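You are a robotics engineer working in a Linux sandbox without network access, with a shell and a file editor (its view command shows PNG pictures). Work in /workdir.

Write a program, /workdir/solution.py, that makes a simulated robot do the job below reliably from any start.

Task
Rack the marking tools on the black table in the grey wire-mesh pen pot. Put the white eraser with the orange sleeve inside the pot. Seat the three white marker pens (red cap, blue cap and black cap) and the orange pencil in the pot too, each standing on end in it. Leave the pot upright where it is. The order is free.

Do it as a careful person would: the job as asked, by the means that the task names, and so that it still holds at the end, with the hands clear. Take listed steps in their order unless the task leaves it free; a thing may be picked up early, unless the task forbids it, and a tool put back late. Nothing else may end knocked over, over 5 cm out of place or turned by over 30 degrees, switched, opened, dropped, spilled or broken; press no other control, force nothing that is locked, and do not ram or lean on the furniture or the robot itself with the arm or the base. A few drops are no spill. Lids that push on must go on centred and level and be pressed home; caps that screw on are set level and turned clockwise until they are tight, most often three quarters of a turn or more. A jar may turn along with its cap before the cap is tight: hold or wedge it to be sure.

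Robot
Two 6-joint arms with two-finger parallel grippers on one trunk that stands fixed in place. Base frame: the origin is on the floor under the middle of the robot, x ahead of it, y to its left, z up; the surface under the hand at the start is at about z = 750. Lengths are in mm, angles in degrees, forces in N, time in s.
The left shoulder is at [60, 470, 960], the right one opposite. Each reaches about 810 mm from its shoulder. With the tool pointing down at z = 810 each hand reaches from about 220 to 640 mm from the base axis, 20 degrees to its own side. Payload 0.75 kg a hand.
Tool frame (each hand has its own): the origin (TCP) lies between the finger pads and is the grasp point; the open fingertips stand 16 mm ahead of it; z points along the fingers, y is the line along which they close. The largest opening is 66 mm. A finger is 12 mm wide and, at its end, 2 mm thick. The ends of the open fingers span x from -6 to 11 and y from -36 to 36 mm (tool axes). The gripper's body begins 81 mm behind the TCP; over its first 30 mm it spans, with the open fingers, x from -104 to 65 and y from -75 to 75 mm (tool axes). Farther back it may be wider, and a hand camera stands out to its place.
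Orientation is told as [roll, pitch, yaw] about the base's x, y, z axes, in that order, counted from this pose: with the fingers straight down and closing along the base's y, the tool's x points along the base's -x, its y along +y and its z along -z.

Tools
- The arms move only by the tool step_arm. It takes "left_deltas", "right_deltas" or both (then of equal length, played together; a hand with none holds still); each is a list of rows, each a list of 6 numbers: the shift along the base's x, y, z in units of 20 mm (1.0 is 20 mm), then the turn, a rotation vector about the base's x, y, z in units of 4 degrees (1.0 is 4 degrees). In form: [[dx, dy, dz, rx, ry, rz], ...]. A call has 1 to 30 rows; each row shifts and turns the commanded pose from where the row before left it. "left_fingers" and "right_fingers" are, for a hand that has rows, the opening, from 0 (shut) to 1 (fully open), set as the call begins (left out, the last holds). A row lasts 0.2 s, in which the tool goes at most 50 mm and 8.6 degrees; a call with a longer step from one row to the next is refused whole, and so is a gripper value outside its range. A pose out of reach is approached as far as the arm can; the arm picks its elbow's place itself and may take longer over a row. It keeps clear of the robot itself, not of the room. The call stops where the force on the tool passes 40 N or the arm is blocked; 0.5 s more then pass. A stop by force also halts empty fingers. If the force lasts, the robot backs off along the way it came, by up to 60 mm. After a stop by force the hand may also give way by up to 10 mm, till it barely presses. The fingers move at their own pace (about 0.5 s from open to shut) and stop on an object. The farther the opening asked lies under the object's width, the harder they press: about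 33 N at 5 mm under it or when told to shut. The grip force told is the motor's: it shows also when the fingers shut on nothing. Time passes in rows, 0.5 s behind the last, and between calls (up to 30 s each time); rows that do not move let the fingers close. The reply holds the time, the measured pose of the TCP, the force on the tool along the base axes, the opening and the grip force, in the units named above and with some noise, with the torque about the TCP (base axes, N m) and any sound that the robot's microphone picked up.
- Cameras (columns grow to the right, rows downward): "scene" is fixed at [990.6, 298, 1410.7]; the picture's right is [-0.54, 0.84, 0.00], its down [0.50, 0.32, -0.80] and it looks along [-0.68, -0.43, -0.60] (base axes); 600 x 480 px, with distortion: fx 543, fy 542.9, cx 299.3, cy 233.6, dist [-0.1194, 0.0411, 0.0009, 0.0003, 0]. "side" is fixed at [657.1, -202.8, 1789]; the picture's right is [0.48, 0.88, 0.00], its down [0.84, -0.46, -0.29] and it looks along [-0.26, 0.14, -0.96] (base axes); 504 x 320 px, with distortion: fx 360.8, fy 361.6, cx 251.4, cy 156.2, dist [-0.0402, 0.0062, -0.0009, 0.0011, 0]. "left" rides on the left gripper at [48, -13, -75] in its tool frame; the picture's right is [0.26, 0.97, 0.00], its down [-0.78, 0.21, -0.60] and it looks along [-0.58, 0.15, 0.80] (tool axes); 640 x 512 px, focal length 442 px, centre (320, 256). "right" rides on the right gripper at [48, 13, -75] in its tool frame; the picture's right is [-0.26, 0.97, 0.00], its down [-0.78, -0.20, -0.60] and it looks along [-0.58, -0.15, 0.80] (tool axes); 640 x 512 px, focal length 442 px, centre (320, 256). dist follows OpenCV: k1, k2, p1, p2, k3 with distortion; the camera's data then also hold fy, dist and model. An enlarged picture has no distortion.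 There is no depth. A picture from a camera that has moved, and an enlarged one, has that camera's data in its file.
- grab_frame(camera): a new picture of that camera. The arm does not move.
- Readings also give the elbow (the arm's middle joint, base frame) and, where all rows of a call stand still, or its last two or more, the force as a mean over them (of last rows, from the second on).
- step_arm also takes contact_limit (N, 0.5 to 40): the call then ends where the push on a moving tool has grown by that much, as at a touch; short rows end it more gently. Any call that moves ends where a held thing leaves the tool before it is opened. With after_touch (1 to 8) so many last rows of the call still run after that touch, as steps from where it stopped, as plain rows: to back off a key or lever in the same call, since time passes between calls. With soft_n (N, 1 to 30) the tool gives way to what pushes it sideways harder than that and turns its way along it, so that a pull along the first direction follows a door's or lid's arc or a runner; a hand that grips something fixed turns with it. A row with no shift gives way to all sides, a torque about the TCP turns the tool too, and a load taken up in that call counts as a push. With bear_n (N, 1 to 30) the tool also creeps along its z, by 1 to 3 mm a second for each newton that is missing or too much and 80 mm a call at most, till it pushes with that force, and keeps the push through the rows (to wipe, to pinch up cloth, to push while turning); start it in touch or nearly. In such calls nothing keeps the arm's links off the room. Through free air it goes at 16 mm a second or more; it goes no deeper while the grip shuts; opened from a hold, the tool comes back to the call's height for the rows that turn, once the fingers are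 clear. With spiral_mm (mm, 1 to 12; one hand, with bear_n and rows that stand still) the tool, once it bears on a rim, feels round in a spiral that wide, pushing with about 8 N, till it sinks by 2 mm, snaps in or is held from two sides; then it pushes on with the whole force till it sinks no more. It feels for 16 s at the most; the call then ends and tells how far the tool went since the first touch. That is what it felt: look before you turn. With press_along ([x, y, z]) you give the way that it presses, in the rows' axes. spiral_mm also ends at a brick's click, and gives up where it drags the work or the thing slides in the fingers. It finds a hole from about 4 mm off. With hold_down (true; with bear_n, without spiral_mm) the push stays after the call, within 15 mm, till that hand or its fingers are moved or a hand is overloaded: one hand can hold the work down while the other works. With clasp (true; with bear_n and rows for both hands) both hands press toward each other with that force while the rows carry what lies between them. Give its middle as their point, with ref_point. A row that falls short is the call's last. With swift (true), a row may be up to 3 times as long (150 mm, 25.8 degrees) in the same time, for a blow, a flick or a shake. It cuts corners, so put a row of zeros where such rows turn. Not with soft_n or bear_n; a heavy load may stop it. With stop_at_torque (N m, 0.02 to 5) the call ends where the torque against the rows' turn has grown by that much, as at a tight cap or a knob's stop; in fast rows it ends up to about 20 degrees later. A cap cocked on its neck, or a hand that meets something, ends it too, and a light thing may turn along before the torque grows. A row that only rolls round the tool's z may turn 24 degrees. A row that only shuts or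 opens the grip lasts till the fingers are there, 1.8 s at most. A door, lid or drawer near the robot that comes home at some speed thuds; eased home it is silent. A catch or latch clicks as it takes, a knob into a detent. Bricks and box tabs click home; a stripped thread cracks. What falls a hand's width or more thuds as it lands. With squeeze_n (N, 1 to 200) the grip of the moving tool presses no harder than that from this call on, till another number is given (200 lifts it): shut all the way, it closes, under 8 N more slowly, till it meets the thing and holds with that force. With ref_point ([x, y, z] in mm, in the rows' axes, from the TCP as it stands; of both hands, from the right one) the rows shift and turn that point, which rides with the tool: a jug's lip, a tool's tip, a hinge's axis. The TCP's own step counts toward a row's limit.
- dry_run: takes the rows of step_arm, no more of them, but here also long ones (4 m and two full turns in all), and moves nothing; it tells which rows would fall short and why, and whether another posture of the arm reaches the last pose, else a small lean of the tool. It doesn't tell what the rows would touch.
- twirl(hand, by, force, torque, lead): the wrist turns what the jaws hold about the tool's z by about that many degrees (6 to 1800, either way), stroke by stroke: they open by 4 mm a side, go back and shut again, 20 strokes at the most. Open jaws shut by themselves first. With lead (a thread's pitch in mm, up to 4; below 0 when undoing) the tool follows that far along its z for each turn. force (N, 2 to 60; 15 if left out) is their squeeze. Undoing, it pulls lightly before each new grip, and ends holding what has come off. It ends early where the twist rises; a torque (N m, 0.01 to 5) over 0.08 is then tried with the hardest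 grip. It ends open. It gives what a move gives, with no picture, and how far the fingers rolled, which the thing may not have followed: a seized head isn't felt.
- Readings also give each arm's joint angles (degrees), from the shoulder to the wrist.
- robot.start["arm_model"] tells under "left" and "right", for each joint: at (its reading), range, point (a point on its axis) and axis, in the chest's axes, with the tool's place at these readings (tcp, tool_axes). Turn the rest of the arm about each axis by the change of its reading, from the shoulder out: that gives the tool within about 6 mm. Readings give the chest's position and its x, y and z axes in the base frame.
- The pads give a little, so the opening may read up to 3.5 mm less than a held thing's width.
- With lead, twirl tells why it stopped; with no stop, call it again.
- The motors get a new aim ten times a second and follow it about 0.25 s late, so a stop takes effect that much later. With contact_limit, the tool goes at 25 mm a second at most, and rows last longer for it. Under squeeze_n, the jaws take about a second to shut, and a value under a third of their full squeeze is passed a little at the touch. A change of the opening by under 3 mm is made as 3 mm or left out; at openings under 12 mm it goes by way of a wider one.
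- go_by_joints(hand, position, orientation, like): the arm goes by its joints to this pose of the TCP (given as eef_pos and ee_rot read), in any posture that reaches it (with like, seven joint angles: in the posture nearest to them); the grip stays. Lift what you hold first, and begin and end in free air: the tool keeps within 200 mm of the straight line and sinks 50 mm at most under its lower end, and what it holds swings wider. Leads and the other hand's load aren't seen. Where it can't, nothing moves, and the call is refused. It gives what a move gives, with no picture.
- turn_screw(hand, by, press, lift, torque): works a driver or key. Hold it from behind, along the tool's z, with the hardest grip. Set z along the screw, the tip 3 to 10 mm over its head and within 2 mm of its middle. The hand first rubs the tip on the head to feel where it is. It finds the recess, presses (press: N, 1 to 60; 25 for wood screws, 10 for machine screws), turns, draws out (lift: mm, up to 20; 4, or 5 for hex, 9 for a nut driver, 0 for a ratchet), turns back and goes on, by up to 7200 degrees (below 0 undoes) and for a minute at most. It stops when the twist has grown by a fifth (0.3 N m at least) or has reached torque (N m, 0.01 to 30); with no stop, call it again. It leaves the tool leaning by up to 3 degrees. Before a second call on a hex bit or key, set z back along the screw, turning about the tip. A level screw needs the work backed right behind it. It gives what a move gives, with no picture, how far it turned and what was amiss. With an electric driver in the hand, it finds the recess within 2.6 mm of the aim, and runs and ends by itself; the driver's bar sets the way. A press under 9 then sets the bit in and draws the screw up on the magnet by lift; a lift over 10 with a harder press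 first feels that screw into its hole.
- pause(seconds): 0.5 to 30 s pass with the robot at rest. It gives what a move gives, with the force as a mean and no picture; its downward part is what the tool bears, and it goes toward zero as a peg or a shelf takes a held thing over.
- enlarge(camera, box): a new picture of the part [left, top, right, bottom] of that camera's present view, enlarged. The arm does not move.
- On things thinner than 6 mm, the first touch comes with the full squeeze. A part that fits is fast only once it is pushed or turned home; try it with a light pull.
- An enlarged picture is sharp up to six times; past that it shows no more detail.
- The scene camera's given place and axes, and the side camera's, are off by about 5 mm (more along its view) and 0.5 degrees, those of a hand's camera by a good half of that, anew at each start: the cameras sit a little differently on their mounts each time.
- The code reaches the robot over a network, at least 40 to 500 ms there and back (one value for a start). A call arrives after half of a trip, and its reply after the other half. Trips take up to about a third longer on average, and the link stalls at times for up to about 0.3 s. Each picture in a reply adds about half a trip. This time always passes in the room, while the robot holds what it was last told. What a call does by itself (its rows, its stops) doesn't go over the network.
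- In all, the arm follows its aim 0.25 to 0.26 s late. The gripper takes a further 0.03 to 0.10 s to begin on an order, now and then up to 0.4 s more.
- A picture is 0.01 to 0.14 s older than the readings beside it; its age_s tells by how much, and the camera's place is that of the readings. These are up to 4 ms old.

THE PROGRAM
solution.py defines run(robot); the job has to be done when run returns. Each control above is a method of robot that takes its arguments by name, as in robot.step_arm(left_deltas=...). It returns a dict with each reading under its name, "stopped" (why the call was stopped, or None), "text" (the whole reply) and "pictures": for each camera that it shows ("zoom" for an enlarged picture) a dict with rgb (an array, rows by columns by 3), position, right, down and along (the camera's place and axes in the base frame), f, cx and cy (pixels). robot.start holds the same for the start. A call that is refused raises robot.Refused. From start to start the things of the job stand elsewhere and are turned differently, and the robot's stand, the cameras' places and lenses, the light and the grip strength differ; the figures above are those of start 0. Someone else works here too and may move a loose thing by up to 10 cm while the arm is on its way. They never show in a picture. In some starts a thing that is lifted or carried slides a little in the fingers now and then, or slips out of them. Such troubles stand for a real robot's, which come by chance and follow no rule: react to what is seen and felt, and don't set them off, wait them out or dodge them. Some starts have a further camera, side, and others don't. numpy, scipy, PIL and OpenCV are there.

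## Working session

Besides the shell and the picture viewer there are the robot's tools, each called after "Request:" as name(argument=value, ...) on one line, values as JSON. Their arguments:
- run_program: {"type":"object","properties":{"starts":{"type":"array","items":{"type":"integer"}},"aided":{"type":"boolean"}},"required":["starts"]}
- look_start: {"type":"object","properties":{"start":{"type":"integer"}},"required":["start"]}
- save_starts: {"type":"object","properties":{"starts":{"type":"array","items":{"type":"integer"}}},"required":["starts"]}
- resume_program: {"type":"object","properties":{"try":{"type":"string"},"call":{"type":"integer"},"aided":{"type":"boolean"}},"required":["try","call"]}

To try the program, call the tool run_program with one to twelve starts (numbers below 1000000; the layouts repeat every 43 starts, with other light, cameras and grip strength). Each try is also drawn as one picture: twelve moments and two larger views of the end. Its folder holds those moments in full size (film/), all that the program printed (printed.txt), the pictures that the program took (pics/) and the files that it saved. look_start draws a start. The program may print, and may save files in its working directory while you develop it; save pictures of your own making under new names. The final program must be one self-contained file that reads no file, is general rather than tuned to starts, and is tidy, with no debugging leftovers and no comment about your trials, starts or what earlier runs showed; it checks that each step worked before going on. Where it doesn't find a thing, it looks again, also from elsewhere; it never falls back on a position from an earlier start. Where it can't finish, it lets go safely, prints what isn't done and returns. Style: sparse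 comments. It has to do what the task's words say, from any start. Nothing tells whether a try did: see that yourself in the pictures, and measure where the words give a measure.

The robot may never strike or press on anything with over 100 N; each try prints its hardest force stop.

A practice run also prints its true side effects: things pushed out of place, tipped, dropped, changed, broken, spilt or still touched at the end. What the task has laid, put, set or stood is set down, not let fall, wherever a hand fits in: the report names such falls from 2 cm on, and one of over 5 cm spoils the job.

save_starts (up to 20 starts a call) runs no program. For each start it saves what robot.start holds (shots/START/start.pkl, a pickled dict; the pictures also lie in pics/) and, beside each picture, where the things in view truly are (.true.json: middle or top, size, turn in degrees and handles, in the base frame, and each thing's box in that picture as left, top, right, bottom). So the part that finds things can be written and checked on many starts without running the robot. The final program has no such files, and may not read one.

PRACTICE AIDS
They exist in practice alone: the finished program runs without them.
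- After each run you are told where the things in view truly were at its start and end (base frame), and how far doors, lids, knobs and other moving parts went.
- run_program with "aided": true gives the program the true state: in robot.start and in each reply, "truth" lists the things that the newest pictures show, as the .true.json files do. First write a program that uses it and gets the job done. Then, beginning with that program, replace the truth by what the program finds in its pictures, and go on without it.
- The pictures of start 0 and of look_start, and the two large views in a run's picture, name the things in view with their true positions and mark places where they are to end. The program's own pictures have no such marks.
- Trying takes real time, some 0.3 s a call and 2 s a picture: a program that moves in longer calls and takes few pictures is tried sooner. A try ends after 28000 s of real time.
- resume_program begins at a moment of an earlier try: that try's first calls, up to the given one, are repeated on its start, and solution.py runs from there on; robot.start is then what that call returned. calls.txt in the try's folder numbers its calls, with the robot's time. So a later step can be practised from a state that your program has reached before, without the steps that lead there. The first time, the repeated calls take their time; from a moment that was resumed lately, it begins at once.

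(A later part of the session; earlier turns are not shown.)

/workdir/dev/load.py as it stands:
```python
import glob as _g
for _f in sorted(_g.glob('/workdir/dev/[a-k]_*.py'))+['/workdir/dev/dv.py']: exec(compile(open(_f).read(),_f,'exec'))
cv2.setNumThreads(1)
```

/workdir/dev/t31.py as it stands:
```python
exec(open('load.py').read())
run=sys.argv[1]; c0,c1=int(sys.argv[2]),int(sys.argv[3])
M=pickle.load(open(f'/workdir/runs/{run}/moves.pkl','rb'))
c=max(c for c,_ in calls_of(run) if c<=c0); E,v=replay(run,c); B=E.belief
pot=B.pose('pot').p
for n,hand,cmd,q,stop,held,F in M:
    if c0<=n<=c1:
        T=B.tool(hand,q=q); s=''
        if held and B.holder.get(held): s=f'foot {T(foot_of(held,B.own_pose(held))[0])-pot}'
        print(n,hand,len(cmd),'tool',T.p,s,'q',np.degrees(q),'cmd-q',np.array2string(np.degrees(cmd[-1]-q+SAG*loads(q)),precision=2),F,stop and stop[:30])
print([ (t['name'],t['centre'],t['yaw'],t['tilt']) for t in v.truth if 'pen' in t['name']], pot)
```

View /workdir/runs/030_start887459/film.png

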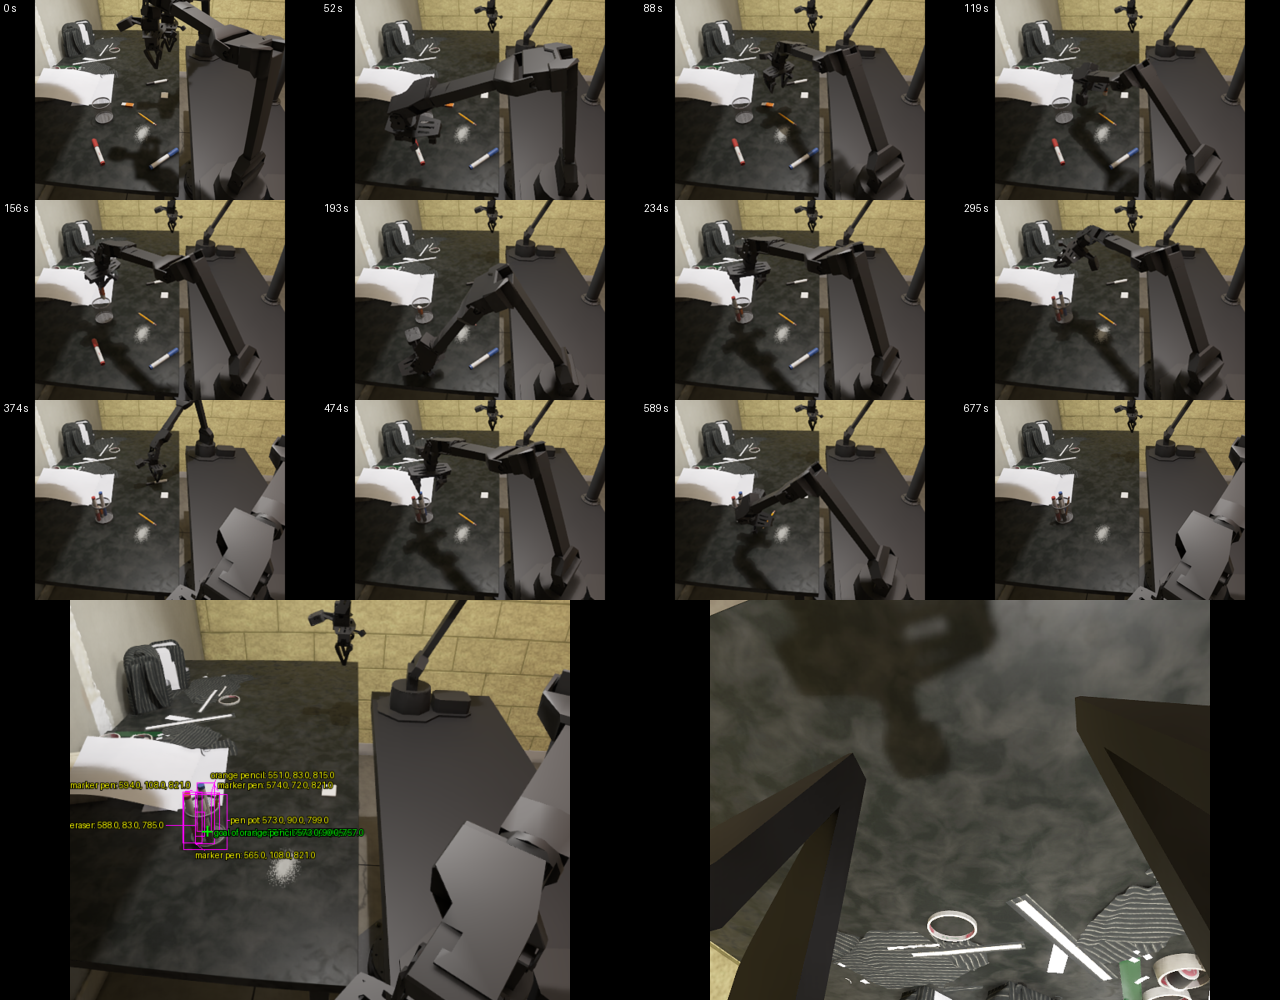

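```bash
cd /workdir/dev && grep -n "something is in the way" -B28 -A30 ../runs/030_start881265/dbg.txt | cut -c1-210
```

```text
278-[254] go [ 480. -294.  828.] miss 1.2 off [ 0.8 -0.3 -1.5] w 33.8 F [-3.8, 0.2, 4.2]
279-[255] t=513 right: bla@[ 479. -240.  759.] m0.80; pot@[522. 159. 749.] m0.35
280-[256] go [ 480. -294.  786.] miss 0.5 off [ 0.4 -0.1 -0.7] w 33.8 F [2.4, 1.4, 5.0]
281-[257] t=515 right: bla@[ 480. -240.  759.] m0.73; pot@[522. 159. 749.] m0.35
282-[258] go [ 480. -294.  778.] miss 0.7 off [ 0.5 -0.4 -0.3] w 33.8 F [2.4, 0.6, 5.2]
283-[263] touch -0.2 Fz 4.6
284-[264] grip 0 -> 15.8 tool [ 480.9 -294.   767.6] lowest 749.7
285-[265] go [ 481. -294.  788.] miss 1.4 off [ 1.3 -0.1 -0.6] w 15.8 F [2.7, 1.1, -9.2]
286-[266] go [ 480. -294.  828.] miss 0.8 off [ 0.6 -0.1 -0.9] w 15.8 F [-0.8, 0.0, -9.9]
287-[267] pursue n=76 score 0.79 bla@[ 479. -239.  818.] moved [-0.9 -0.9 -0.5] 0deg ri:0.76/0.5 sc:0.83/0.7 si:0.77/0.8
288-[267] pursue n=361 score 0.79 bla@[ 479. -239.  818.] moved [-0.9 -0.9 -0.5] 0deg ri:0.76/0.5 sc:0.83/0.7 si:0.77/0.8
289-[267] t=528 right: bla@[ 480. -238.  817.] m0.79; pot@[522. 159. 749.] m0.36
290-[268] t=528 scene: bla@[ 479. -239.  817.] m0.83
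291-[269] t=528 side: bla@[ 479. -239.  817.] m0.79; pen@[342. -12. 754.] m0.53
292-[271] travel right [ 47.  50.  44.  59.  31. 120.] err 0.7
293-[272] pursue n=76 score 0.51 bla@[494. 146. 970.] lean 5 moved [ 0.3 -1.7 -0.5] 1deg ri:0.67/0.5 sc:0.60/0.5 si:0.25/0.5
294-[272] pursue n=361 score 0.51 bla@[494. 146. 970.] lean 5 moved [ 0.3 -1.7 -0.5] 1deg ri:0.67/0.5 sc:0.60/0.5 si:0.25/0.5
295-[272] t=542 right: bla@[493. 148. 970.] lean 4 m0.76
296-[273] t=542 scene: bla@[493. 147. 969.] lean 4 m0.48; pot@[522. 159. 749.] m0.38
297-[274] t=542 side: pot@[522. 159. 749.] m0.61
298-[272] pursue n=1 score 0.44 era@[527. 148. 785.] lean 1 moved [-0.1  0.4  0.1] 1deg ri:0.00/0.0 sc:0.44/1.0 si:0.00/0.0
299-[272] pursue n=1 score 0.59 red@[545. 162. 822.] lean 0 moved [ 0.1  0.3 -0.4] 0deg ri:0.00/0.0 sc:0.59/1.0 si:0.58/0.5
300-[272] pursue n=1 score 0.56 blu@[522. 174. 822.] lean 0 moved [-0.1  0.4  0. ] 0deg ri:0.00/0.0 sc:0.58/0.6 si:0.54/0.8
301-lower pot cost 1.5 foot [-17.5  -5.    0.5] top [-22.2 -13.2 135.2] az 75
302-[275] go [ 492.  134. 1016.] miss 0.6 off [0.3 0.6 0.1] w 15.7 F [4.4, 3.1, 4.8]
303-[276] go [493. 136. 984.] miss 1.6 off [-1.3 -0.5 -0.1] w 15.7 F [4.4, 2.3, 5.0]
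304-[277] t=547 right: bla@[493. 149. 930.] lean 4 m0.75
305-[280] go [494. 138. 956.] miss 6.2 off [0.8 0.5 9. ] w 15.8 F [9.0, 9.9, 7.7]
306:something is in the way of the black marker
307-!!!!! RECOVER 280
308-[283] go [ 491.  134. 1024.] miss 3.5 off [-0.7 -0.6 -5.6] w 15.7 F [-2.4, -0.6, -9.1]
309-===== black marker
310-[284] pursue n=76 score 0.56 bla@[492. 144. 966.] lean 3 moved [-0.9 -2.5  1.6] 1deg ri:0.80/0.5 sc:0.46/0.5 si:0.42/0.4
311-[284] pursue n=361 score 0.56 bla@[492. 144. 966.] lean 3 moved [-0.9 -2.5  1.6] 1deg ri:0.80/0.5 sc:0.46/0.5 si:0.42/0.4
312-[284] t=558 right: bla@[492. 144. 966.] lean 2 m0.79
313-[285] t=558 scene: bla@[492. 144. 966.] lean 2 m0.46; pot@[521. 159. 749.] m0.39
314-[286] t=558 side: bla@[492. 143. 967.] lean 2 m0.37; pot@[521. 159. 750.] m0.62
315-[284] pursue n=1 score 0.45 era@[526. 149. 785.] lean 2 moved [-0.5  0.3  0.2] 0deg ri:0.00/0.0 sc:0.45/1.0 si:0.45/0.3
316-[284] pursue n=1 score 0.61 red@[544. 162. 822.] lean 0 moved [-0.7  0.4  0. ] 0deg ri:0.00/0.0 sc:0.61/1.0 si:0.62/0.5
317-[284] pursue n=1 score 0.56 blu@[521. 174. 822.] lean 0 moved [-1.   0.2 -0. ] 0deg ri:0.00/0.0 sc:0.60/0.6 si:0.52/0.8
318-[287] travel right [ 42.  51.  44.  71.  35. 114.] err 0.8
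319-[288] pursue n=76 score 0.54 bla@[515. 126. 967.] lean 8 moved [-0.1  0.3 -0.2] 0deg ri:0.67/0.5 sc:0.38/0.4 si:0.53/0.8
320-[288] pursue n=361 score 0.54 bla@[515. 126. 967.] lean 8 moved [-0.1  0.3 -0.2] 0deg ri:0.67/0.5 sc:0.38/0.4 si:0.53/0.8
321-[288] t=562 right: bla@[516. 126. 967.] lean 8 m0.67
322-[289] t=562 scene: bla@[515. 125. 967.] lean 8 m0.37; pot@[521. 159. 750.] m0.28
323-[290] t=562 side: bla@[515. 126. 967.] lean 8 m0.51; pot@[521. 159. 750.] m0.50
324-[288] pursue n=1 score 0.48 era@[527. 148. 785.] lean 0 moved [ 0.6 -0.7 -0.2] 1deg ri:0.00/0.0 sc:0.35/1.0 si:0.61/0.7
325-[288] pursue n=1 score 0.57 red@[544. 162. 822.] lean 0 moved [ 0.1 -0.1  0.1] 0deg ri:0.00/0.0 sc:0.57/1.0 si:0.58/0.7
326-[288] pursue n=1 score 0.66 blu@[521. 174. 823.] lean 0 moved [ 0.1 -0.3  0.4] 0deg ri:0.00/0.0 sc:0.74/0.6 si:0.57/0.8
327-lower pot cost 2.8 foot [-17.5 -10.    0.5] top [ -8.1 -26.3 134.2] az 77
328-[292] go [ 517.  111. 1013.] miss 1.6 off [-0.9 -0.8  1.5] w 15.7 F [14.8, 11.2, -5.8]
329-[295] go [515. 115. 981.] miss 1.2 off [ 0.1 -0.3  1.8] w 15.7 F [5.2, 6.2, -6.9]
330-[296] t=572 right: bla@[512. 130. 932.] lean 8 m0.62
331-[297] go [513. 118. 954.] miss 1.6 off [-1.1 -0.4 -1.8] w 15.7 F [-2.9, -5.1, 3.9]
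332-[299] go [513. 121. 917.] miss 1.2 off [-1.1  0.1  0.6] w 15.7 F [15.5, 15.6, -8.4]
333-[300] t=577 right: bla@[508. 137. 865.] lean 8 m0.76
334-[303] go [510. 125. 884.] miss 1.4 off [ 0.2 -0.7 -1.8] w 15.7 F [-16.9, -15.9, 6.2]
335-[304] go [509. 127. 871.] miss 2.2 off [-0.9  0.5  3.2] w 15.7 F [-15.9, -16.5, 9.0]
336-[305] grip 27 -> 26.7 tool [508.5 127.8 872.9] lowest 857.2
```

```bash
cd /workdir/dev && grep -n "TEXT" -B14 -A25 ../runs/030_start739471/dbg.txt | cut -c1-230; echo ------; grep -n "=====\|^plan\|^lower" ../runs/030_start887459/dbg.txt | cut -c1-200
```

```text
28-[24] t=97 right: era@[ 584. -126.  756.] m0.83; red@[500. 139. 759.] m0.72
29-[25] go [ 586. -149.  788.] miss 0.3 off [ 0.2 -0.  -0.4] w 35.0 F [-20.0, -7.4, 4.8]
30-[26] t=99 right: era@[ 584. -126.  756.] m0.69; red@[499. 139. 759.] m0.61
31-[28] go [ 586. -149.  780.] miss 1.3 off [0.8 0.  1.7] w 35.0 F [-2.9, -1.8, 3.0]
32-[34] touch 2.7 Fz 11.3
33-[35] grip 0 -> 21.7 tool [ 587.2 -148.7  772.3] lowest 753.1
34-[36] go [ 587. -149.  792.] miss 6.2 off [-2.6 -1.4 -8.9] w 21.4 F [7.8, 3.8, -9.1]
35-[37] go [ 587. -148.  830.] miss 2.9 off [ 0.  -1.  -4.4] w 21.4 F [0.9, 0.3, -8.5]
36-[38] pursue n=76 score 0.60 era@[ 583. -127.  810.] moved [ 1.1 -0.3 -3.1] 2deg ri:0.56/0.6 sc:0.70/0.5 si:0.42/0.1
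37-[38] pursue n=316 score 0.60 era@[ 583. -127.  810.] moved [ 1.1 -0.3 -3.1] 2deg ri:0.56/0.6 sc:0.70/0.5 si:0.42/0.1
38-[38] t=116 right: era@[ 583. -127.  810.] m0.57
39-[39] t=116 scene: blu@[398.  -9. 759.] m0.84; era@[ 582. -126.  809.] m0.68; pen@[359. -91. 754.] m0.91; pot@[ 498. -124.  750.] m0.65; red@[498. 141. 759.] m0.81
40-[40] t=116 side: blu@[398.  -9. 759.] m0.90; pen@[359. -91. 754.] m0.95; pot@[ 498. -124.  750.] m0.50
41-[41] STOP stopped in row 2 (right hand): the held thing left the tool; the commanded pose is now the measured one
42:[41] TEXT ['stopped in row 2 (right hand): the held thing left the tool; the commanded pose is now the measured one']
43-the right arm stopped: stopped in row 2 (right hand): the held thing left the tool; the commanded pose is now the measured one
44-!!!!! RECOVER 41
45-===== eraser
46-[46] jump right
47-[46] travel right [-35. -25. 128.   0.  77.  -0.] err 0.3
48-[47] t=132 scene: bla@[ 489. -413.  759.] m0.89; blu@[398.  -9. 759.] m0.86; pen@[359. -91. 754.] m0.90; pot@[ 497. -124.  750.] m0.42; red@[498. 141. 759.] m0.92
49-[48] t=132 side: bla@[ 489. -413.  759.] m0.75; blu@[398.  -9. 759.] m0.83; pen@[359. -92. 754.] m0.65; pot@[ 497. -124.  750.] m0.11; red@[497. 140. 759.] m0.92
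50-lay eraser [ 625.7 -177.1  756. ]
51-[47] discover era@[ 626. -177.  756.]
52-plan right cost 0.8 lay slant -114 tool [ 627. -179.  770.] az 25 cpu 40
53-[49] travel right [ 24.  40.  63.   3.  66. -21.] err 0.7
54-[50] t=142 right: era@[ 626. -178.  756.] m0.72
55-[51] travel right [25. 50. 58. 11. 46. -7.] err 0.6
56-[52] go [ 627. -179.  830.] miss 1.7 off [-0.5  0.8 -2.5] w 35.0 F [-21.0, -10.1, 1.8]
57-[53] t=147 right: era@[ 626. -178.  756.] m0.74
58-[54] go [ 627. -179.  788.] miss 0.9 off [ 0.  -0.3 -1.4] w 35.0 F [3.3, 1.0, 4.8]
59-[55] t=149 right: era@[ 626. -178.  756.] m0.61
60-[56] go [ 627. -179.  780.] miss 1.1 off [ 0.8 -0.6 -0.7] w 35.0 F [-16.6, -6.5, 6.0]
61-[62] touch 1.6 Fz 9.6
62-[63] grip 0 -> 21.7 tool [ 630.1 -180.9  771.5] lowest 752.0
63-[64] go [ 630. -181.  792.] miss 5.2 off [-3.1  1.3 -6.4] w 21.2 F [0.2, 1.8, -10.4]
64-[65] go [ 627. -179.  830.] miss 1.8 off [ 0.4 -0.9 -2.4] w 21.2 F [11.5, 4.8, -6.5]
65-[66] pursue n=76 score 0.45 era@[ 625. -179.  811.] moved [-0.3 -0.7 -3.9] 2deg ri:0.33/0.7 sc:0.68/0.4 si:0.00/0.0
66-[66] pursue n=406 score 0.31 era@[ 625. -179.  814.] lean 63 moved [-0.1 -0.7 -0.5] 27deg ri:0.15/0.6 sc:0.63/0.3 si:-0.00/0.0
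67-[66] t=164 right: era@[ 625. -179.  811.] m0.33
------
12:===== eraser
13:plan left cost 0.0 stand slant 48 tool [454.   0. 767.] az -4 cpu 33
47:lower stand cost 2.6 foot [390. -30. 750.] top [390. -30. 812.] az -120
56:===== eraser
57:plan left cost 0.0 pot slant -23 tool [387. -28. 819.] az -30 cpu 41
81:lower pot cost 2.4 foot [16.3 -7.7  6.3] top [16.3 -7.7 68.3] az -30
99:===== red marker
100:plan left cost 0.0 pot slant 50 tool [505. 335. 767.] az -56 cpu 47
126:lower pot cost 0.0 foot [17.5 15.   0.6] top [ 17.5  15.  135.6] az 0
145:===== blue marker
146:plan left cost 0.0 pot slant 50 tool [318. 338. 767.] az -137 cpu 56
174:lower pot cost 0.0 foot [ -2.5 -22.5   0.7] top [ -2.5 -22.5 135.7] az -0
195:===== black marker
196:plan right cost 0.1 lay slant -90 tool [ 355. -225.  766.] az 25 cpu 71
231:lower lay cost 0.5 foot [386.4 -91.5 759. ] top [ 453.6 -208.5  759. ] az -59
240:===== black marker
241:plan left cost 0.1 pot slant 58 tool [ 392. -102.  768.] az -60 cpu 76
269:lower pot cost 0.0 foot [-10.   15.    0.8] top [-10.   15.  135.8] az -0
291:===== pencil
292:plan left cost 0.0 lay slant -102 tool [376.  75. 767.] az -39 cpu 83
316:lower lay cost 0.5 foot [451.7  76.9 753.6] top [328.3  43.1 753.6] az -165
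325:===== pencil
326:plan left cost 0.0 pot slant 50 tool [346.  47. 767.] az 15 cpu 87
372:lower lay cost 0.5 foot [433.4  28.2 753.6] top [466.6 151.8 753.6] az -105
381:===== pencil
382:plan right cost 0.1 pot slant 58 tool [437.  39. 768.] az 75 cpu 97
412:lower pot cost 0.2 foot [-7.5 -5.   0.7] top [-34.1  -5.  125.9] az 27
```

```bash
cd /workdir/dev && sed -n 335,372p ../runs/030_start887459/dbg.txt | cut -c1-200; python3 t31.py 030_start881265 274 283
```

```text
[298] touch 0.0 Fz 9.9
[299] grip 0 -> 6.6 tool [347.2  47.2 767.4] lowest 750.0
[300] go [347.  47. 787.] miss 1.2 off [ 0.6 -0.1 -1.7] w 6.6 F [5.3, -13.3, -9.3]
[301] go [347.  48. 827.] miss 1.2 off [ 0.4 -0.6 -1.7] w 6.6 F [3.8, -9.7, -7.9]
[302] pursue n=76 score 0.90 pen@[392.  60. 811.] moved [-0.2  1.3  0. ] 1deg le:0.71/0.4 sc:0.94/0.8 si:0.96/0.6
[302] pursue n=406 score 0.90 pen@[392.  60. 811.] moved [-0.2  1.3  0. ] 1deg le:0.71/0.4 sc:0.94/0.8 si:0.96/0.6
[302] t=550 left: pen@[392.  59. 814.] m0.65
[303] t=550 scene: pen@[392.  60. 811.] m0.94; pot@[572.  90. 749.] m0.66
[304] t=550 side: pen@[392.  60. 811.] m0.96; pot@[572.  90. 749.] m0.64
[306] travel left [-54.  26.  80.  62.  50.  91.] err 0.3
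[307] pursue n=76 score 0.40 pen@[533.  87. 970.] lean 10 moved [2.3 0.6 1.9] 2deg le:0.73/0.3 sc:0.28/0.9 si:0.22/0.2
[307] pursue n=406 score 0.40 pen@[533.  87. 970.] lean 10 moved [2.3 0.6 1.9] 2deg le:0.73/0.3 sc:0.28/0.9 si:0.22/0.2
[307] t=562 left: 
[308] t=562 scene: pot@[572.  90. 749.] m0.50
[309] t=562 side: pot@[572.  90. 749.] m0.76
[307] pursue n=1 score 0.10 era@[588.  81. 784.] lean 1 moved [ 1.  -0.7  0.7] 1deg le:0.00/0.0 sc:0.12/0.3 si:-0.02/0.0
[307] pursue n=763 score 0.19 era@[572.  88. 785.] lean 0 moved [-15.    6.3   2. ] 179deg le:0.00/0.0 sc:0.26/0.2 si:0.00/0.0
[307] pursue n=1 score 0.63 red@[592. 106. 822.] lean 0 moved [-0.4 -0.3  0.1] 0deg le:0.00/0.0 sc:0.51/1.0 si:0.77/0.5
[307] pursue n=1 score 0.63 blu@[573.  69. 822.] lean 0 moved [-0.2 -0.4  0.1] 0deg le:0.54/0.4 sc:0.59/0.6 si:0.74/0.5
[307] pursue n=1 score 0.41 bla@[564. 106. 821.] lean 1 moved [-0.1 -0.2 -0.2] 0deg le:0.00/0.0 sc:0.43/1.0 si:0.07/0.0
[310] travel left [-54.  26.  80.  60.  50.  93.] err 0.5
[311] pursue n=76 score 0.36 pen@[531.  86. 968.] lean 8 moved [ 0.1 -0.2  0.1] 0deg le:0.72/0.3 sc:0.24/0.9 si:0.19/0.2
[311] pursue n=406 score 0.36 pen@[531.  86. 968.] lean 8 moved [ 0.1 -0.2  0.1] 0deg le:0.72/0.3 sc:0.24/0.9 si:0.19/0.2
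[311] t=567 left: 
[312] t=567 scene: pot@[572.  90. 749.] m0.50
[313] t=567 side: pot@[572.  90. 749.] m0.75
[311] pursue n=1 score 0.11 era@[588.  81. 784.] lean 1 moved [ 1.1 -0.7  0.7] 1deg le:0.00/0.0 sc:0.13/0.2 si:-0.04/0.0
[311] pursue n=762 score 0.18 era@[576.  88. 785.] lean 1 moved [-11.4   5.7   2. ] 179deg le:0.00/0.0 sc:0.20/0.5 si:-0.02/0.0
[311] pursue n=1 score 0.60 red@[593. 106. 822.] lean 1 moved [ 0.1 -0.1 -0.1] 0deg le:0.18/0.1 sc:0.49/1.0 si:0.79/0.5
[311] pursue n=1 score 0.62 blu@[573.  69. 822.] lean 0 moved [0.1 0.1 0.1] 0deg le:0.53/0.4 sc:0.59/0.6 si:0.71/0.5
[311] pursue n=1 score 0.40 bla@[564. 106. 821.] lean 1 moved [ 0.3 -0.5 -0.5] 0deg le:0.00/0.0 sc:0.43/1.0 si:0.09/0.0
[315] travel left [-26.  39.  87. -51.  56. 106.] err 0.4
[316] pursue n=76 score 0.73 pen@[449.  88. 812.] moved [-0.4 -2.8  0.9] 0deg le:0.21/0.3 sc:0.00/0.0 si:0.98/0.8
[316] pursue n=406 score 0.73 pen@[449.  88. 812.] moved [-0.4 -2.8  0.9] 0deg le:0.21/0.3 sc:0.00/0.0 si:0.98/0.8
[316] t=579 left: 
[317] t=579 scene: 
[318] t=579 side: pen@[449.  88. 813.] m0.98; pot@[572.  90. 749.] m0.61
lower lay cost 0.5 foot [433.4  28.2 753.6] top [466.6 151.8 753.6] az -105
275 right 2 tool [ 492.3  135.  1017.3] foot [-22.5  -8.4 148.2] q [ 46.8  50.3  43.2  59.1  31.2 119.8] cmd-q [-0.21  1.08  1.17  1.47 -0.43 -1.52] [4.4, 3.1, 4.8] None
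276 right 6 tool [491.9 135.8 985. ] foot [-22.9  -7.3 116. ] q [ 46.8  51.5  47.1  67.1  28.6 110.6] cmd-q [ 0.04  1.6   0.1   0.48 -0.24 -0.34] [4.4, 2.3, 5.0] None
278 right 5 tool [494.7 138.3 966.3] foot [-20.5  -2.1  97.6] q [ 46.8  53.5  47.8  74.   27.  104. ] cmd-q [-0.16  1.89  0.64 -0.34 -0.13 -0.51] [-2.7, -4.7, 7.8] None
279 right 4 tool [494.9 138.6 966.2] foot [-19.9  -1.7  97.5] q [ 46.9  53.5  47.8  74.2  26.7 103.8] cmd-q [ 0.06  1.99  0.66 -0.94  0.17 -0.32] [1.0, 0.1, 8.8] None
280 right 5 tool [494.9 138.3 966.2] foot [-20.3  -2.   97.5] q [ 46.8  53.4  47.9  74.1  26.8 104. ] cmd-q [-0.2   2.16  0.65 -1.06  0.52 -0.22] [9.0, 9.9, 7.7] None
281 left 4 tool [279.8 492.9 993.2]  q [  8.  -25.7 128.   -0.2  77.4   0.2] cmd-q [ 0.42  0.28  0.06 -0.21 -0.27  0.27] [0.3, 0.8, 0.4] None
282 right 4 tool [495.  138.1 966. ] foot [-20.3  -2.2  97.4] q [ 46.8  53.5  47.9  74.2  26.9 104. ] cmd-q [-0.15  2.13  0.68 -1.12  0.37 -0.14] [6.7, 9.1, 7.8] None
283 right 9 tool [ 491.   133.1 1019.4] foot [-23.1 -10.4 150.4] q [ 46.8  49.4  44.6  59.6  30.8 118.8] cmd-q [-0.25 -0.96 -1.46 -1.27  0.93  1.42] [-2.4, -0.6, -9.1] None
[] [521.7 159.4 749.4]
```

```bash
cd /workdir/dev && cat g_arm.py; sed -n 1,400p h_eyes.py
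```

```text
# ---------------------------------------------------------------- moving

SAG = np.radians([0, 1.05, 0.38, 0.43, 0.13, 0])
PLAY, PLAY_UNDER_LOAD = np.radians([0.14, 0.36, 0.37, 0.14, 0.17, 0.15]), np.radians([0, 0.59, 0, 0, 0, 0])
FULL_OPENING = 66.0
BEARING = 11.5


class Setback(Exception):
    pass


def eased(count):
    t = np.arange(1, count + 1) / count
    return t * t * (3 - 2 * t)


def between(start, goal, lift, t):
    """A way between two postures, on which the shoulder rises by lift."""
    return start + t * t * (3 - 2 * t) * (goal - start) - vec(0, lift * math.sin(math.pi * t), 0, 0, 0, 0)


class Arms:
    """Drives the arms by their joints, allowing for their sag and for the friction that makes them lag."""

    def __init__(self, robot, belief):
        self.robot, self.belief = robot, belief
        self.read, self.opening, self.borne, self.adrift = {}, {}, {}, set(HANDS)
        self.trim = {hand: np.zeros(6) for hand in HANDS}
        self.note(robot.start)
        self.command = {hand: chain(hand, q - SAG * loads(q))[2] for hand, q in belief.q.items()}
        for hand in HANDS:
            belief.mount[hand] = self.read[hand].inv() @ View(robot.start["pictures"][hand], hand).told

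    def note(self, reply):
        for hand in HANDS:
            R = Rotation.from_euler("xyz", reply[hand + "_ee_rot"], degrees=True).as_matrix() @ DOWN
            self.read[hand], self.opening[hand] = Pose(reply[hand + "_eef_pos"], R), reply[hand + "_gripper_width"]
            self.borne[hand] = reply[hand + "_ft_force"][2]
            self.belief.arm_at(hand, self.read[hand])

    def jump(self, hand, q):
        """A free move by the robot's own planner, after which the commanded pose is known exactly."""
        tool, side = chain(hand, q)[2], -SIDE[hand]
        like = np.degrees([side * q[0], q[1], 0, q[2], side * q[3], q[4], side * q[5]])
        angles = Rotation.from_matrix(tool.R @ DOWN).as_euler("xyz", degrees=True)
        reply = self.robot.go_by_joints(hand=hand, position=tool.p.tolist(), orientation=angles.tolist(),
                                        like=like.tolist())
        self.note(reply)
        self.command[hand] = self.read[hand] if reply["stopped"] else tool
        if not reply["stopped"]:
            self.adrift.discard(hand)

    def send(self, hand, tools, opening=None):
        """Plays commanded poses; returns why the arm stopped, if it did."""
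        rows, last = [], self.command[hand]
        for tool in tools:
            d = tool.minus(last)
            parts = int(max(norm(d[:3]) / 48, norm(d[3:]) / rad(8.4))) + 1
            rows += [(np.r_[d[:3] / 20, np.degrees(d[3:]) / 4] / parts).tolist()] * parts
            last = tool
        fingers = {} if opening is None else {hand + "_fingers": min(opening / FULL_OPENING, 1.0)}
        for first in range(0, len(rows), 30):
            reply = self.robot.step_arm(**{hand + "_deltas": rows[first:first + 30]}, **fingers)
            self.note(reply)
            if reply["stopped"] or "out of reach" in reply["text"]:
                self.adrift.add(hand)
            if reply["stopped"]:
                self.command[hand] = self.read[hand]
                return reply["stopped"]
        self.command[hand] = last
        return None

    def follow(self, hand, path, opening=None):
        """Takes the joints along these readings, and trims later commands by how far they fall short."""
        q, aim, trim = self.belief.q[hand], solve(hand, self.command[hand]), self.trim[hand]
        lead = np.zeros(6) if aim is None else aim - q + SAG * loads(q) - trim
        tools = []
        for goal in path:
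            play = PLAY + PLAY_UNDER_LOAD * np.abs(loads(goal))
            lead, q = np.clip(np.clip(lead, -play, play) + 15 * (goal - q), -play, play), goal
            tools.append(chain(hand, q - SAG * loads(q) + trim + lead)[2])
        stopped = self.send(hand, tools, opening)
        if not stopped:
            short = np.clip(q - self.belief.q[hand], -rad(0.8), rad(0.8))
            self.trim[hand] = np.clip(trim + 0.25 * short, -rad(1.5), rad(1.5))
        return stopped

    def swing(self, hand, goal, lift, slowness=1.0, opening=None):
        """Moves through the joints' own space; returns why it stopped, if it did."""
        q = self.belief.q[hand]
        tools = [chain(hand, between(q, goal, lift, t))[2] for t in np.linspace(0, 1, 9)]
        steps = np.array([b.minus(a) for a, b in zip(tools, tools[1:])])
        size = np.maximum(norm(steps[:, :3], axis=1) / 26, norm(steps[:, 3:], axis=1) / rad(5.5)).sum()
        return self.follow(hand, [between(q, goal, lift, t) for t in eased(int(slowness * size) + 3)], opening)

    def line(self, hand, goal, pace=12.0):
        """Moves the tool straight to a true pose; returns why it stopped, if it did."""
        start = self.belief.tool(hand)
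        d = goal.minus(start)
        count = int(max(norm(d[:3]), 150 * norm(d[3:])) / pace) + 2
        path = [self.belief.joints(hand, start.toward(goal, t)) for t in eased(count)]
        if any(q is None for q in path):
            raise Setback(f"the {hand} arm can't go straight there")
        return self.follow(hand, path)

    def go(self, hand, goal, within=4.0, points=((0, 0, 10),), pace=12.0):
        """Moves straight and corrects until these points of the tool frame are near their goals; returns the miss."""
        miss = math.inf
        for attempt in range(5):
            stopped = self.line(hand, goal, pace / (1 + attempt))
            if stopped and "force" not in stopped:
                raise Setback(f"the {hand} arm stopped: {stopped}")
            off = self.belief.tool(hand)(points) - goal(points)
            before, miss = miss, norm(off * (1, 1, 0.6), axis=1).max()
            high = off[:, 2].min()
            held_up = high > 3 and self.borne[hand] > BEARING or high > 7 and attempt > 1 and miss > 0.7 * before
            if miss < within or held_up and not stopped:
                break
        return miss

    def touch_down(self, hand, goal):
        """Sinks the last millimetres in small steps, until the table bears the fingers, and then eases off."""
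        self.line(hand, goal.moved(3.5 * UP), 3)
        touch = max(10, self.borne[hand] + 3.5)
        for height in (1.5, -0.5, -2.5, -4.5):
            before = self.command[hand]
            if self.belief.tool(hand).p[2] < goal.p[2] - 2 or self.line(hand, goal.moved(height * UP), 3):
                break
            if self.borne[hand] > touch:
                self.send(hand, [before])
                break

    def rest(self, hand):
        self.send(hand, [self.command[hand]] * 4)

    def grip(self, hand, opening):
        """A stop by force halts the fingers too, so the order is then given again."""
        for _ in range(3):
            if not self.send(hand, [self.command[hand]] * 4, opening):
                break
        return self.opening[hand]


# ---------------------------------------------------------------- looking

ENOUGH = {"pot": 0.2, "eraser": 0.5, "pencil": 0.42, "red marker": 0.42, "blue marker": 0.42, "black marker": 0.33}
FAVOUR, SEEN_IN_POT = 0.12, 0.25
LOOK_ALIKES = ("eraser", "black marker")
HELD = spread(3, 0.5, 3, 1, 4, 1)
LOOSE = spread(3, 3, 2, 4, 4, 4)
FLOOR = TABLE + POT.floor
PINCH = vec(2, 0, 10)


def tinted(view, pose):
    """Whether there is colour on what looks like the black marker, or just past its butt."""
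    for x in ((28, 60), (-50, -10), (-101, -69)):
        part = strip(view, pose, *x, vec(-3, 0, 3))
        if part is not None:
            r, g, b = part.mean((0, 1))
            if max(r - max(g, b), b - r) > 0.3 * (part.mean() + 25):
                return True
    return False


def runs_on_white(view, name, pose):
    """Whether the white of a marker's barrel goes on over its cap or past its butt."""
    surface = pose.moved(8 * unit(np.cross(pose.R[:, 0], np.cross(view.pose.p - pose.p, pose.R[:, 0]))))
    parts = [strip(view, surface, *x, vec(-4, 0, 4), name) for x in ((-50, 10), (30, 58), (-66.5, -62.5), (-90, -74))]
    barrel, cap, butt, beyond = (math.nan if part is None else np.median(part.min(2)) for part in parts)
    return cap > (0.75 if name == "black marker" else 0.87) * barrel or butt > 0.75 * barrel and beyond > 0.75 * barrel


def inside(name, pose, pot, margin=0.0):
    balls = placed(SHAPES[name].balls, pose)
    low = balls[balls[:, 2] < TABLE + POT.height]
    return len(low) > 0 and (norm(low[:, :2] - pot[:2], axis=1) + low[:, 3]).max() < POT.inner + margin


def pen_guesses(name, pose, pot):
    """Ways in which a pen may have come to stand in the pot."""
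    room, (foot, top) = POT.inner - SHAPES[name].radius, ends(name, pose)
    flips = (1,) if on_end(pose) and inside(name, pose, pot, 6) else (1, -1)
    fine, coarse = (spots[norm(spots, axis=1) < room + 1] for spots in (grid(35, 3.5), grid(32, 8)))
    rim = [room * bearing(a)[:2] for a in np.radians(np.arange(0, 360, 10))]
    lines = [(a, a) for a in fine] + [((foot - pot)[:2], b) for b in fine] + [(a, b) for a in coarse for b in rim]
    for a, b in lines:
        way = unit(vec(*(b - a), POT.height - POT.floor))
        middle = vec(*(pot[:2] + a), FLOOR + 1) + way * SHAPES[name].length / 2
        for flip in flips:
            yield Pose(middle, rot_of(turn_between(top - foot, way)) @ pose.R @ np.diag([flip, flip, 1]))


def upright_guesses(name, about, pot):
    """Ways in which a fallen pen may have come to stand on the table, by itself or against the pot."""
    shape = SHAPES[name]
    for foot in grid(92, 4) + about[:2]:
        gap = norm(pot[:2] - foot) - POT.radius - shape.radius
        leaning = vec(*(gap * unit(pot[:2] - foot)), POT.height)
        ways = [unit(way) for way in (UP, leaning) if gap > 0 and norm(way) < shape.length]
        for way, flip in itertools.product(ways, (1, -1)):
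            yield Pose(vec(*foot, TABLE) + way * shape.length / 2, rot_of(turn_between(vec(flip, 0, 0), way)))


def eraser_guesses(pot):
    """Ways in which the eraser may stand, lean or lie in the pot."""
    chance = np.random.default_rng(0)
    for _ in range(4500):
        pitch = chance.choice([0, math.pi / 2, -math.pi / 2, chance.uniform(-1.4, 1.4), chance.uniform(-1.4, 1.4)])
        R = rot_z(chance.uniform(0, 2 * math.pi)) @ rot_y(pitch) @ rot_of((chance.choice([0, 0, math.pi / 2]), 0, 0))
        spot = (POT.inner - 8 - 14 * math.cos(pitch)) * chance.uniform(-1, 1, 2)
        pose = Pose((*(pot[:2] + spot), FLOOR + np.abs(R[2]) @ Eraser.half), R)
        if inside("eraser", pose, pot, -1):
            yield pose


class Eyes:
    def __init__(self, robot, belief, arms):
        self.robot, self.belief, self.arms = robot, belief, arms
        pictures = robot.start["pictures"]
        self.fixed = {camera: View(pictures[camera], camera) for camera in ("scene", "side") if camera in pictures}
        self.racked, self.facing, self.backgrounds, self.discovered = [], {}, {}, {}
        self.ruled_out, self.sightings = ({name: [] for name in SHAPES} for _ in range(2))
        self.bare = self.clear = None

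    def view(self, camera, about=None, reach=0):
        """A new picture, if asked enlarged about a point; None where that point is out of the picture."""
        if about is None:
            picture = self.robot.grab_frame(camera=camera)["pictures"][camera]
        else:
            wide = self.fixed[camera]
            wide.pose = self.belief.camera(wide)
            uv, half = wide.pixels(about), max(reach * wide.scale(about), 20)
            if np.any(uv < 0) or np.any(uv > wide.size):
                return None
            box = np.r_[np.maximum(uv - half, 0), np.minimum(uv + half, wide.size - 1)]
            picture = self.robot.enlarge(camera=camera, box=[int(v) for v in box])["pictures"]["zoom"]
        view = View(picture, camera)
        if camera in HANDS:
            self.belief.arm_at(camera, view.told @ self.belief.mount[camera].inv())
        self.furnish(view)
        if camera in HANDS:
            hide_fingers(view, self.belief.tool(camera), self.arms.opening[camera])
        return view

    def views(self, about, reach, *hands):
        views = [self.view(hand) for hand in hands] + [self.view(camera, about, reach) for camera in self.fixed]
        return [view for view in views if view]

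    def furnish(self, *views):
        belief = self.belief
        for view in views:
            view.pose, view.blockers = belief.camera(view), belief.balls()
            for hand in HANDS:
                if hand != view.camera:
                    view.blockers[hand] = arm_balls(hand, belief.q[hand], belief.tool(hand), self.arms.opening[hand])

    def parking(self, hand):
        """The resting posture in which an arm hides the least of the table from the fixed cameras."""
        spots = np.array([(x, y, TABLE) for x in range(240, 721, 30) for y in range(-440, 441, 40)])
        options = []
        for waist in np.radians([8, 35, 55]) * SIDE[hand]:
            tool = Pose(SHOULDER[hand] + 220 * bearing(waist) + 30 * UP, pointing(waist, 0))
            q = solve(hand, tool)
            balls = arm_balls(hand, q, tool, FULL_OPENING) + (0, 0, 0, 20)
            hidden = sum(behind(view.told.p, spots, balls).mean() for view in self.fixed.values())
            options.append((hidden + abs(waist) / 50, q))
        return min(options, key=lambda entry: entry[0])[1]

    def plausible(self, view, name, match, pose):
        if match < ENOUGH[name] or name == "black marker" and tinted(view, pose):
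            return False
        if name in CAPS and runs_on_white(view, name, pose):
            return False
        if name == "pot":
            return True
        own = placed(SHAPES[name].balls, pose)
        if any(np.mean(depths(own, balls) > 5) > 0.5 for balls in self.belief.balls([name]).values()):
            return False
        return "pot" not in self.belief.base or norm((pose.p - self.belief.pose("pot").p)[:2]) > 40

    def locate(self, view, name, reach=0):
        """The pose in which the view shows a thing, or None; reach widens the search on the table."""
        expected, cov = self.belief.pose(name), self.belief.doubt(view, name)
        sigma = math.sqrt(np.linalg.eigvalsh(cov[:3, :3])[-1])
        sight = Trace(view, name, expected).in_sight()
        if sight < (0.3 if sigma < 8 else 0.15) and not reach:
            return None
        fixed_in_place, options = self.belief.holder[name] or name in self.racked, []
        leeway = 2 * cov + spread(1, 1, 0.5, 0.3, 0.3, 0.5)
        if fixed_in_place or sigma < 8:
            pose = refine([view], name, expected, leeway, 2 * sigma + 2)
            options.append((Trace(view, name, pose).match(), pose))
        if fixed_in_place:
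            return options[0][1] if options[0][0] > 0.33 else None
        if on_end(expected):
            if not options or options[0][0] < 0.35:
                guesses = [expected.moved((*shift, 0)) for shift in sorted(grid(min(3 * sigma + 6, 45), 3), key=norm)]
                options = [pursue([view], name, guesses, spread(3, 3, 2, 1, 1, 4))]
            if options[0][0] > (0.35 if sigma < 8 else 0.45):
                return options[0][1]
        if options and options[0][0] > ENOUGH[name] + 0.25:
            return options[0][1]
        doubt = min(math.sqrt(cov[2, 2]), 8)
        if options:
            options = [(match + FAVOUR, pose) for match, pose in options]
            match, pose = slide(view, name, expected, doubt)
            options.append((match + FAVOUR / 2, pose))
            if name == "eraser" and not on_end(expected):
                options.append(settle(view, name, twin(name, expected), doubt))
        if sight > 0.7 or sigma >= 8 or reach or name == "pot":
            options += search(view, [name], expected.p, min(3 * sigma + 12, 90) + reach, doubt, 2)[name]

        def merit(option):
            shown = Trace(view, name, option[1]).in_sight()
            return option[0] + 0.3 * shown + 0.7 * min(shown, sight)

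        options = [option for option in options if self.plausible(view, name, *option)]
        return max(options, key=merit)[1] if options else None

    def turn_about(self, view, name, pose):
        """Weighs up which way round the pencil or the black marker lies, and returns its pose in the view."""
        known = self.belief.pose(name)
        if pose.R[:, 0] @ known.R[:, 0] < 0:
            pose = twin(name, pose)
        evidence = right_way_round(view, name, pose) * min(view.scale(pose.p), 1.5)
        self.facing[name] = self.facing.get(name, 0) + float(np.clip(evidence, -3, 3))
        if self.facing[name] < 0:
            self.facing[name] *= -1
            self.belief.put(name, twin(name, known), on_table(name, 30, 15))
            pose = twin(name, pose)
        return settle(view, name, pose, 2)[1]

    def has_moved(self, view, name, pose):
        cov = self.belief.doubt(view, name)
        floor = 1.5 + 0.3 * math.sqrt(np.diag(cov)[:3].max())
        k = [0, 1] if name == "pot" else [0, 1, 5]
        miss = pose.minus(self.belief.pose(name))
        strain = miss[k] @ np.linalg.solve((cov + spread(floor, floor, 0, 0, 0, 2))[np.ix_(k, k)], miss[k])
        return strain > 16 or name == "eraser" and norm(miss[3:5]) > 0.7

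    def lay(self, name, pose, reach=40):
        if name == "pot" and name in self.belief.base:
            shift = (pose.p - self.belief.pose(name).p) * (1, 1, 0)
            for other in self.racked:
                self.belief.put(other, self.belief.pose(other).moved(shift), LOOSE)
        self.belief.put(name, resting(name, pose), on_table(name, reach, reach / 2))

    def observe(self, view, names=None, hunt=None):
        """Learns from a view and returns the things that it confirms; the small eraser is sought last."""
        belief, found = self.belief, {}
        names = names or [name for name in belief.base if name not in self.racked]
        if "eraser" in names and len(names) > 1 and not belief.holder["eraser"]:
            others = [name for name in names if name != "eraser"]
            return self.observe(view, others, hunt) | self.observe(view, ["eraser"], hunt)
        self.furnish(view)
        for name in names:
            pose = self.locate(view, name, 120 if name == hunt else 0)
            if pose is None:
                continue
            if not belief.holder[name] and name not in self.racked:
                if name in ("pencil", "black marker") and not on_end(pose):
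                    pose = self.turn_about(view, name, pose)
                if self.has_moved(view, name, pose):
                    self.lay(name, pose)
            found[name] = pose
        if not found or belief.learn(view, found):
            return set(found)
        for left_out in found if len(found) > 1 else ():
            rest = {name: pose for name, pose in found.items() if name != left_out}
            if belief.learn(view, rest, 25):
                return set(rest)
        return set()

    def shapes(self, names):
        return [placed(SHAPES[name].balls, self.belief.pose(name)) for name in names]

    def remember(self, view):
        self.backgrounds[view.camera] = view.without(self.shapes(self.belief.base))

    def mistaken(self, view, name, match, pose):
        """Whether a find has been ruled out, or was there already while the real thing lay elsewhere."""
        if any(norm(pose.p - place) < 25 for place in self.ruled_out[name]):
            return True
        background = self.backgrounds.get(view.camera)
        if not background or not self.sightings[name]:
            return False
        background.pose = self.belief.camera(background)
        return Trace(background, name, pose).match() > 0.6 * match

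    def candidates(self, view, names, *area):
        """For each name, the places where the view shows such a thing, apart from the things already known."""
        view = view.without(self.shapes(name for name in self.belief.base if name != "pot" or self.racked))
        return {name: [(match, pose) for match, pose in options
                       if self.plausible(view, name, match, pose) and not self.mistaken(view, name, match, pose)]
                for name, options in search(view, names, *area).items()}

    def discover(self, views, names, *area):
        """Searches views for things whose places aren't known; last for those that others are easily taken for."""
        found = {}
        for late in (None, *LOOK_ALIKES):
            group = [name for name in names if (name if name in LOOK_ALIKES else None) == late]
            finds = [(*options[0], view, name) for view in views
                     for name, options in self.candidates(view, group, *area).items() if options]
            for _, pose, view, name in sorted(finds, key=lambda find: -find[0]):
                if name not in found:
                    found[name], self.facing[name], self.discovered[name] = (view, pose), 0.3, pose.p
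                    self.lay(name, pose)
        for view in views:
            own = {name: pose for name, (source, pose) in found.items() if source is view}
            if own:
                self.belief.learn(view, own)

    def discover_upright(self, views, name, about):
        self.furnish(*views)

        def allowed(option):
            return all(norm(option.p - place) > 25 for place in self.ruled_out[name])

        guesses = list(upright_guesses(name, about, self.belief.pose("pot").p))
        score, pose = pursue(views, name, guesses, spread(3, 3, 1, 3, 3, 0), allowed)
        if score > 0.45:
            self.belief.put(name, pose, spread(3, 3, 1, 2, 2, 0))

    def strays(self, view):
        """The things counted as racked that this view shows on the table."""
        return [name for name, options in self.candidates(view, self.racked).items()
                if options and options[0][0] > ENOUGH[name] + 0.1]

    def lose(self, name, for_good=False):
        """Forgets a thing's place, and shuns it if told to or if the thing was never seen there from near."""
        if for_good:
            self.sightings[name].clear()
        last = self.belief.pose(name).p
        for place in (last, self.discovered.pop(name, last)):
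            if all(norm(place - other) > 25 for other in self.sightings[name]):
                self.ruled_out[name].append(place)
        self.belief.drop(name)

    def map_table(self, view):
        bare, littered = clutter_of(view, self.shapes(self.belief.base))
        self.bare, self.clear = Margin(bare), Margin(~littered)

    def confirm(self, hand, name):
        """False if a camera has the thing's place in sight, yet none finds it there."""
        in_sight = False
        for camera in [hand, *self.fixed]:
            view = self.view(camera, None if camera == hand else self.belief.pose(name).p, 120)
            if view and name in self.observe(view):
                return True
            in_sight |= bool(view) and Trace(view, name, self.belief.pose(name)).in_sight() > 0.4
        return not in_sight

    def check_grip(self, views, name):
        """Finds how a held thing sits in the fingers, however it may have slid; returns all that the views confirm."""
        belief = self.belief
        hand = belief.holder[name]
        tool, grip = belief.tool(hand), belief.own_pose(name)
        self.furnish(*views)

        def allowed(option):
            end_on = norm(option.inv()(views[0].pose.p)[1:]) < SHAPES[name].radius + 3 and name != "eraser"
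            return not end_on and abs(option.inv()(tool(PINCH))[0]) < SHAPES[name].length / 2 + 4

        def guesses(turns, slides):
            options = [tool @ Pose(PINCH, rot_y(rad(turn))) @ Pose(-PINCH) @ grip @ Pose((slide, 0, 0))
                       for turn in turns for slide in slides]
            return [tool @ grip, *filter(allowed, options)]

        def merit(option):
            leap = norm(option.p - before.p) / 25 + norm(turn_between(option.R[:, 0], before.R[:, 0])) / rad(12)
            return support(views, name, option) - min(leap, 0.8 + 0.25 * leap)

        axes = np.kron(np.eye(2), tool.R)
        cov = axes @ (HELD + spread(0, 1, 0, 0, 0, 0)) @ axes.T
        before = refine(views, name, tool @ grip, cov)
        near, far = guesses(range(-14, 15, 2), range(-6, 7, 3)), guesses(range(-44, 45, 2), range(-24, 25, 6))
        pose = max([before] + [pursue(views, name, options, cov, allowed)[1] for options in (near, far)], key=merit)
        belief.put(name, squared(tool.inv() @ pose) if agreement(views, name, pose) > 0.3 else grip, HELD, hand)
        return set().union(*(self.observe(view) for view in views))

    def foot_doubt(self, name):
        """How far off the free end of a held thing may be, in the direction in which it can swing."""
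        grip, k = self.belief.own_pose(name), self.belief.slot[name]
        foot, back = foot_of(name, grip)
        swing = np.cross(back, (0, 1, 0))
        lever = np.r_[swing, np.cross(foot - grip.p, swing)]
        return math.sqrt(lever @ self.belief.P[np.ix_(k, k)] @ lever)

    def see_pot(self, views):
        """Whether the views show the pot, where it was or else nearby."""
        in_place = [self.observe(view, ["pot"]) for view in views]
        return any(in_place) or any(self.observe(view, ["pot"], "pot") for view in views)

    def check_racked(self, views, name, afresh=False):
        """Finds how a thing stands in the pot and returns how well it is seen there; it seldom moves once seen."""
        belief = self.belief
        pose, pot = belief.pose(name), belief.pose("pot").p
        others = np.vstack([*self.shapes(other for other in self.racked if other != name), NO_BALL])

        def allowed(option):
            return inside(name, option, pot, 4) and depths(placed(SHAPES[name].balls, option), others).max() < 6

        self.furnish(*views)
        score, found = pursue(views, name, [pose], LOOSE, allowed)
        if afresh or score < 0.4:
            guesses = eraser_guesses(pot) if name == "eraser" else pen_guesses(name, pose, pot)
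            elsewhere = pursue(views, name, [pose, *filter(allowed, guesses)], LOOSE, allowed)
            if afresh or support(views, name, elsewhere[1]) > support(views, name, found) + 2.3:
                score, found = elsewhere
        if score > SEEN_IN_POT:
            belief.put(name, found, spread(1.5, 1.5, 1.5, 2, 2, 2))
        return score
```

```bash
cd /workdir/dev && cat t29.py | head -40; python3 t29.py 030_start881265 272 273 274 277 284 285
```

```text
exec(open('load.py').read())
run=sys.argv[1]
ims=show(run,[int(c) for c in sys.argv[2:]])
mont(ims,w=640,h=512)
```

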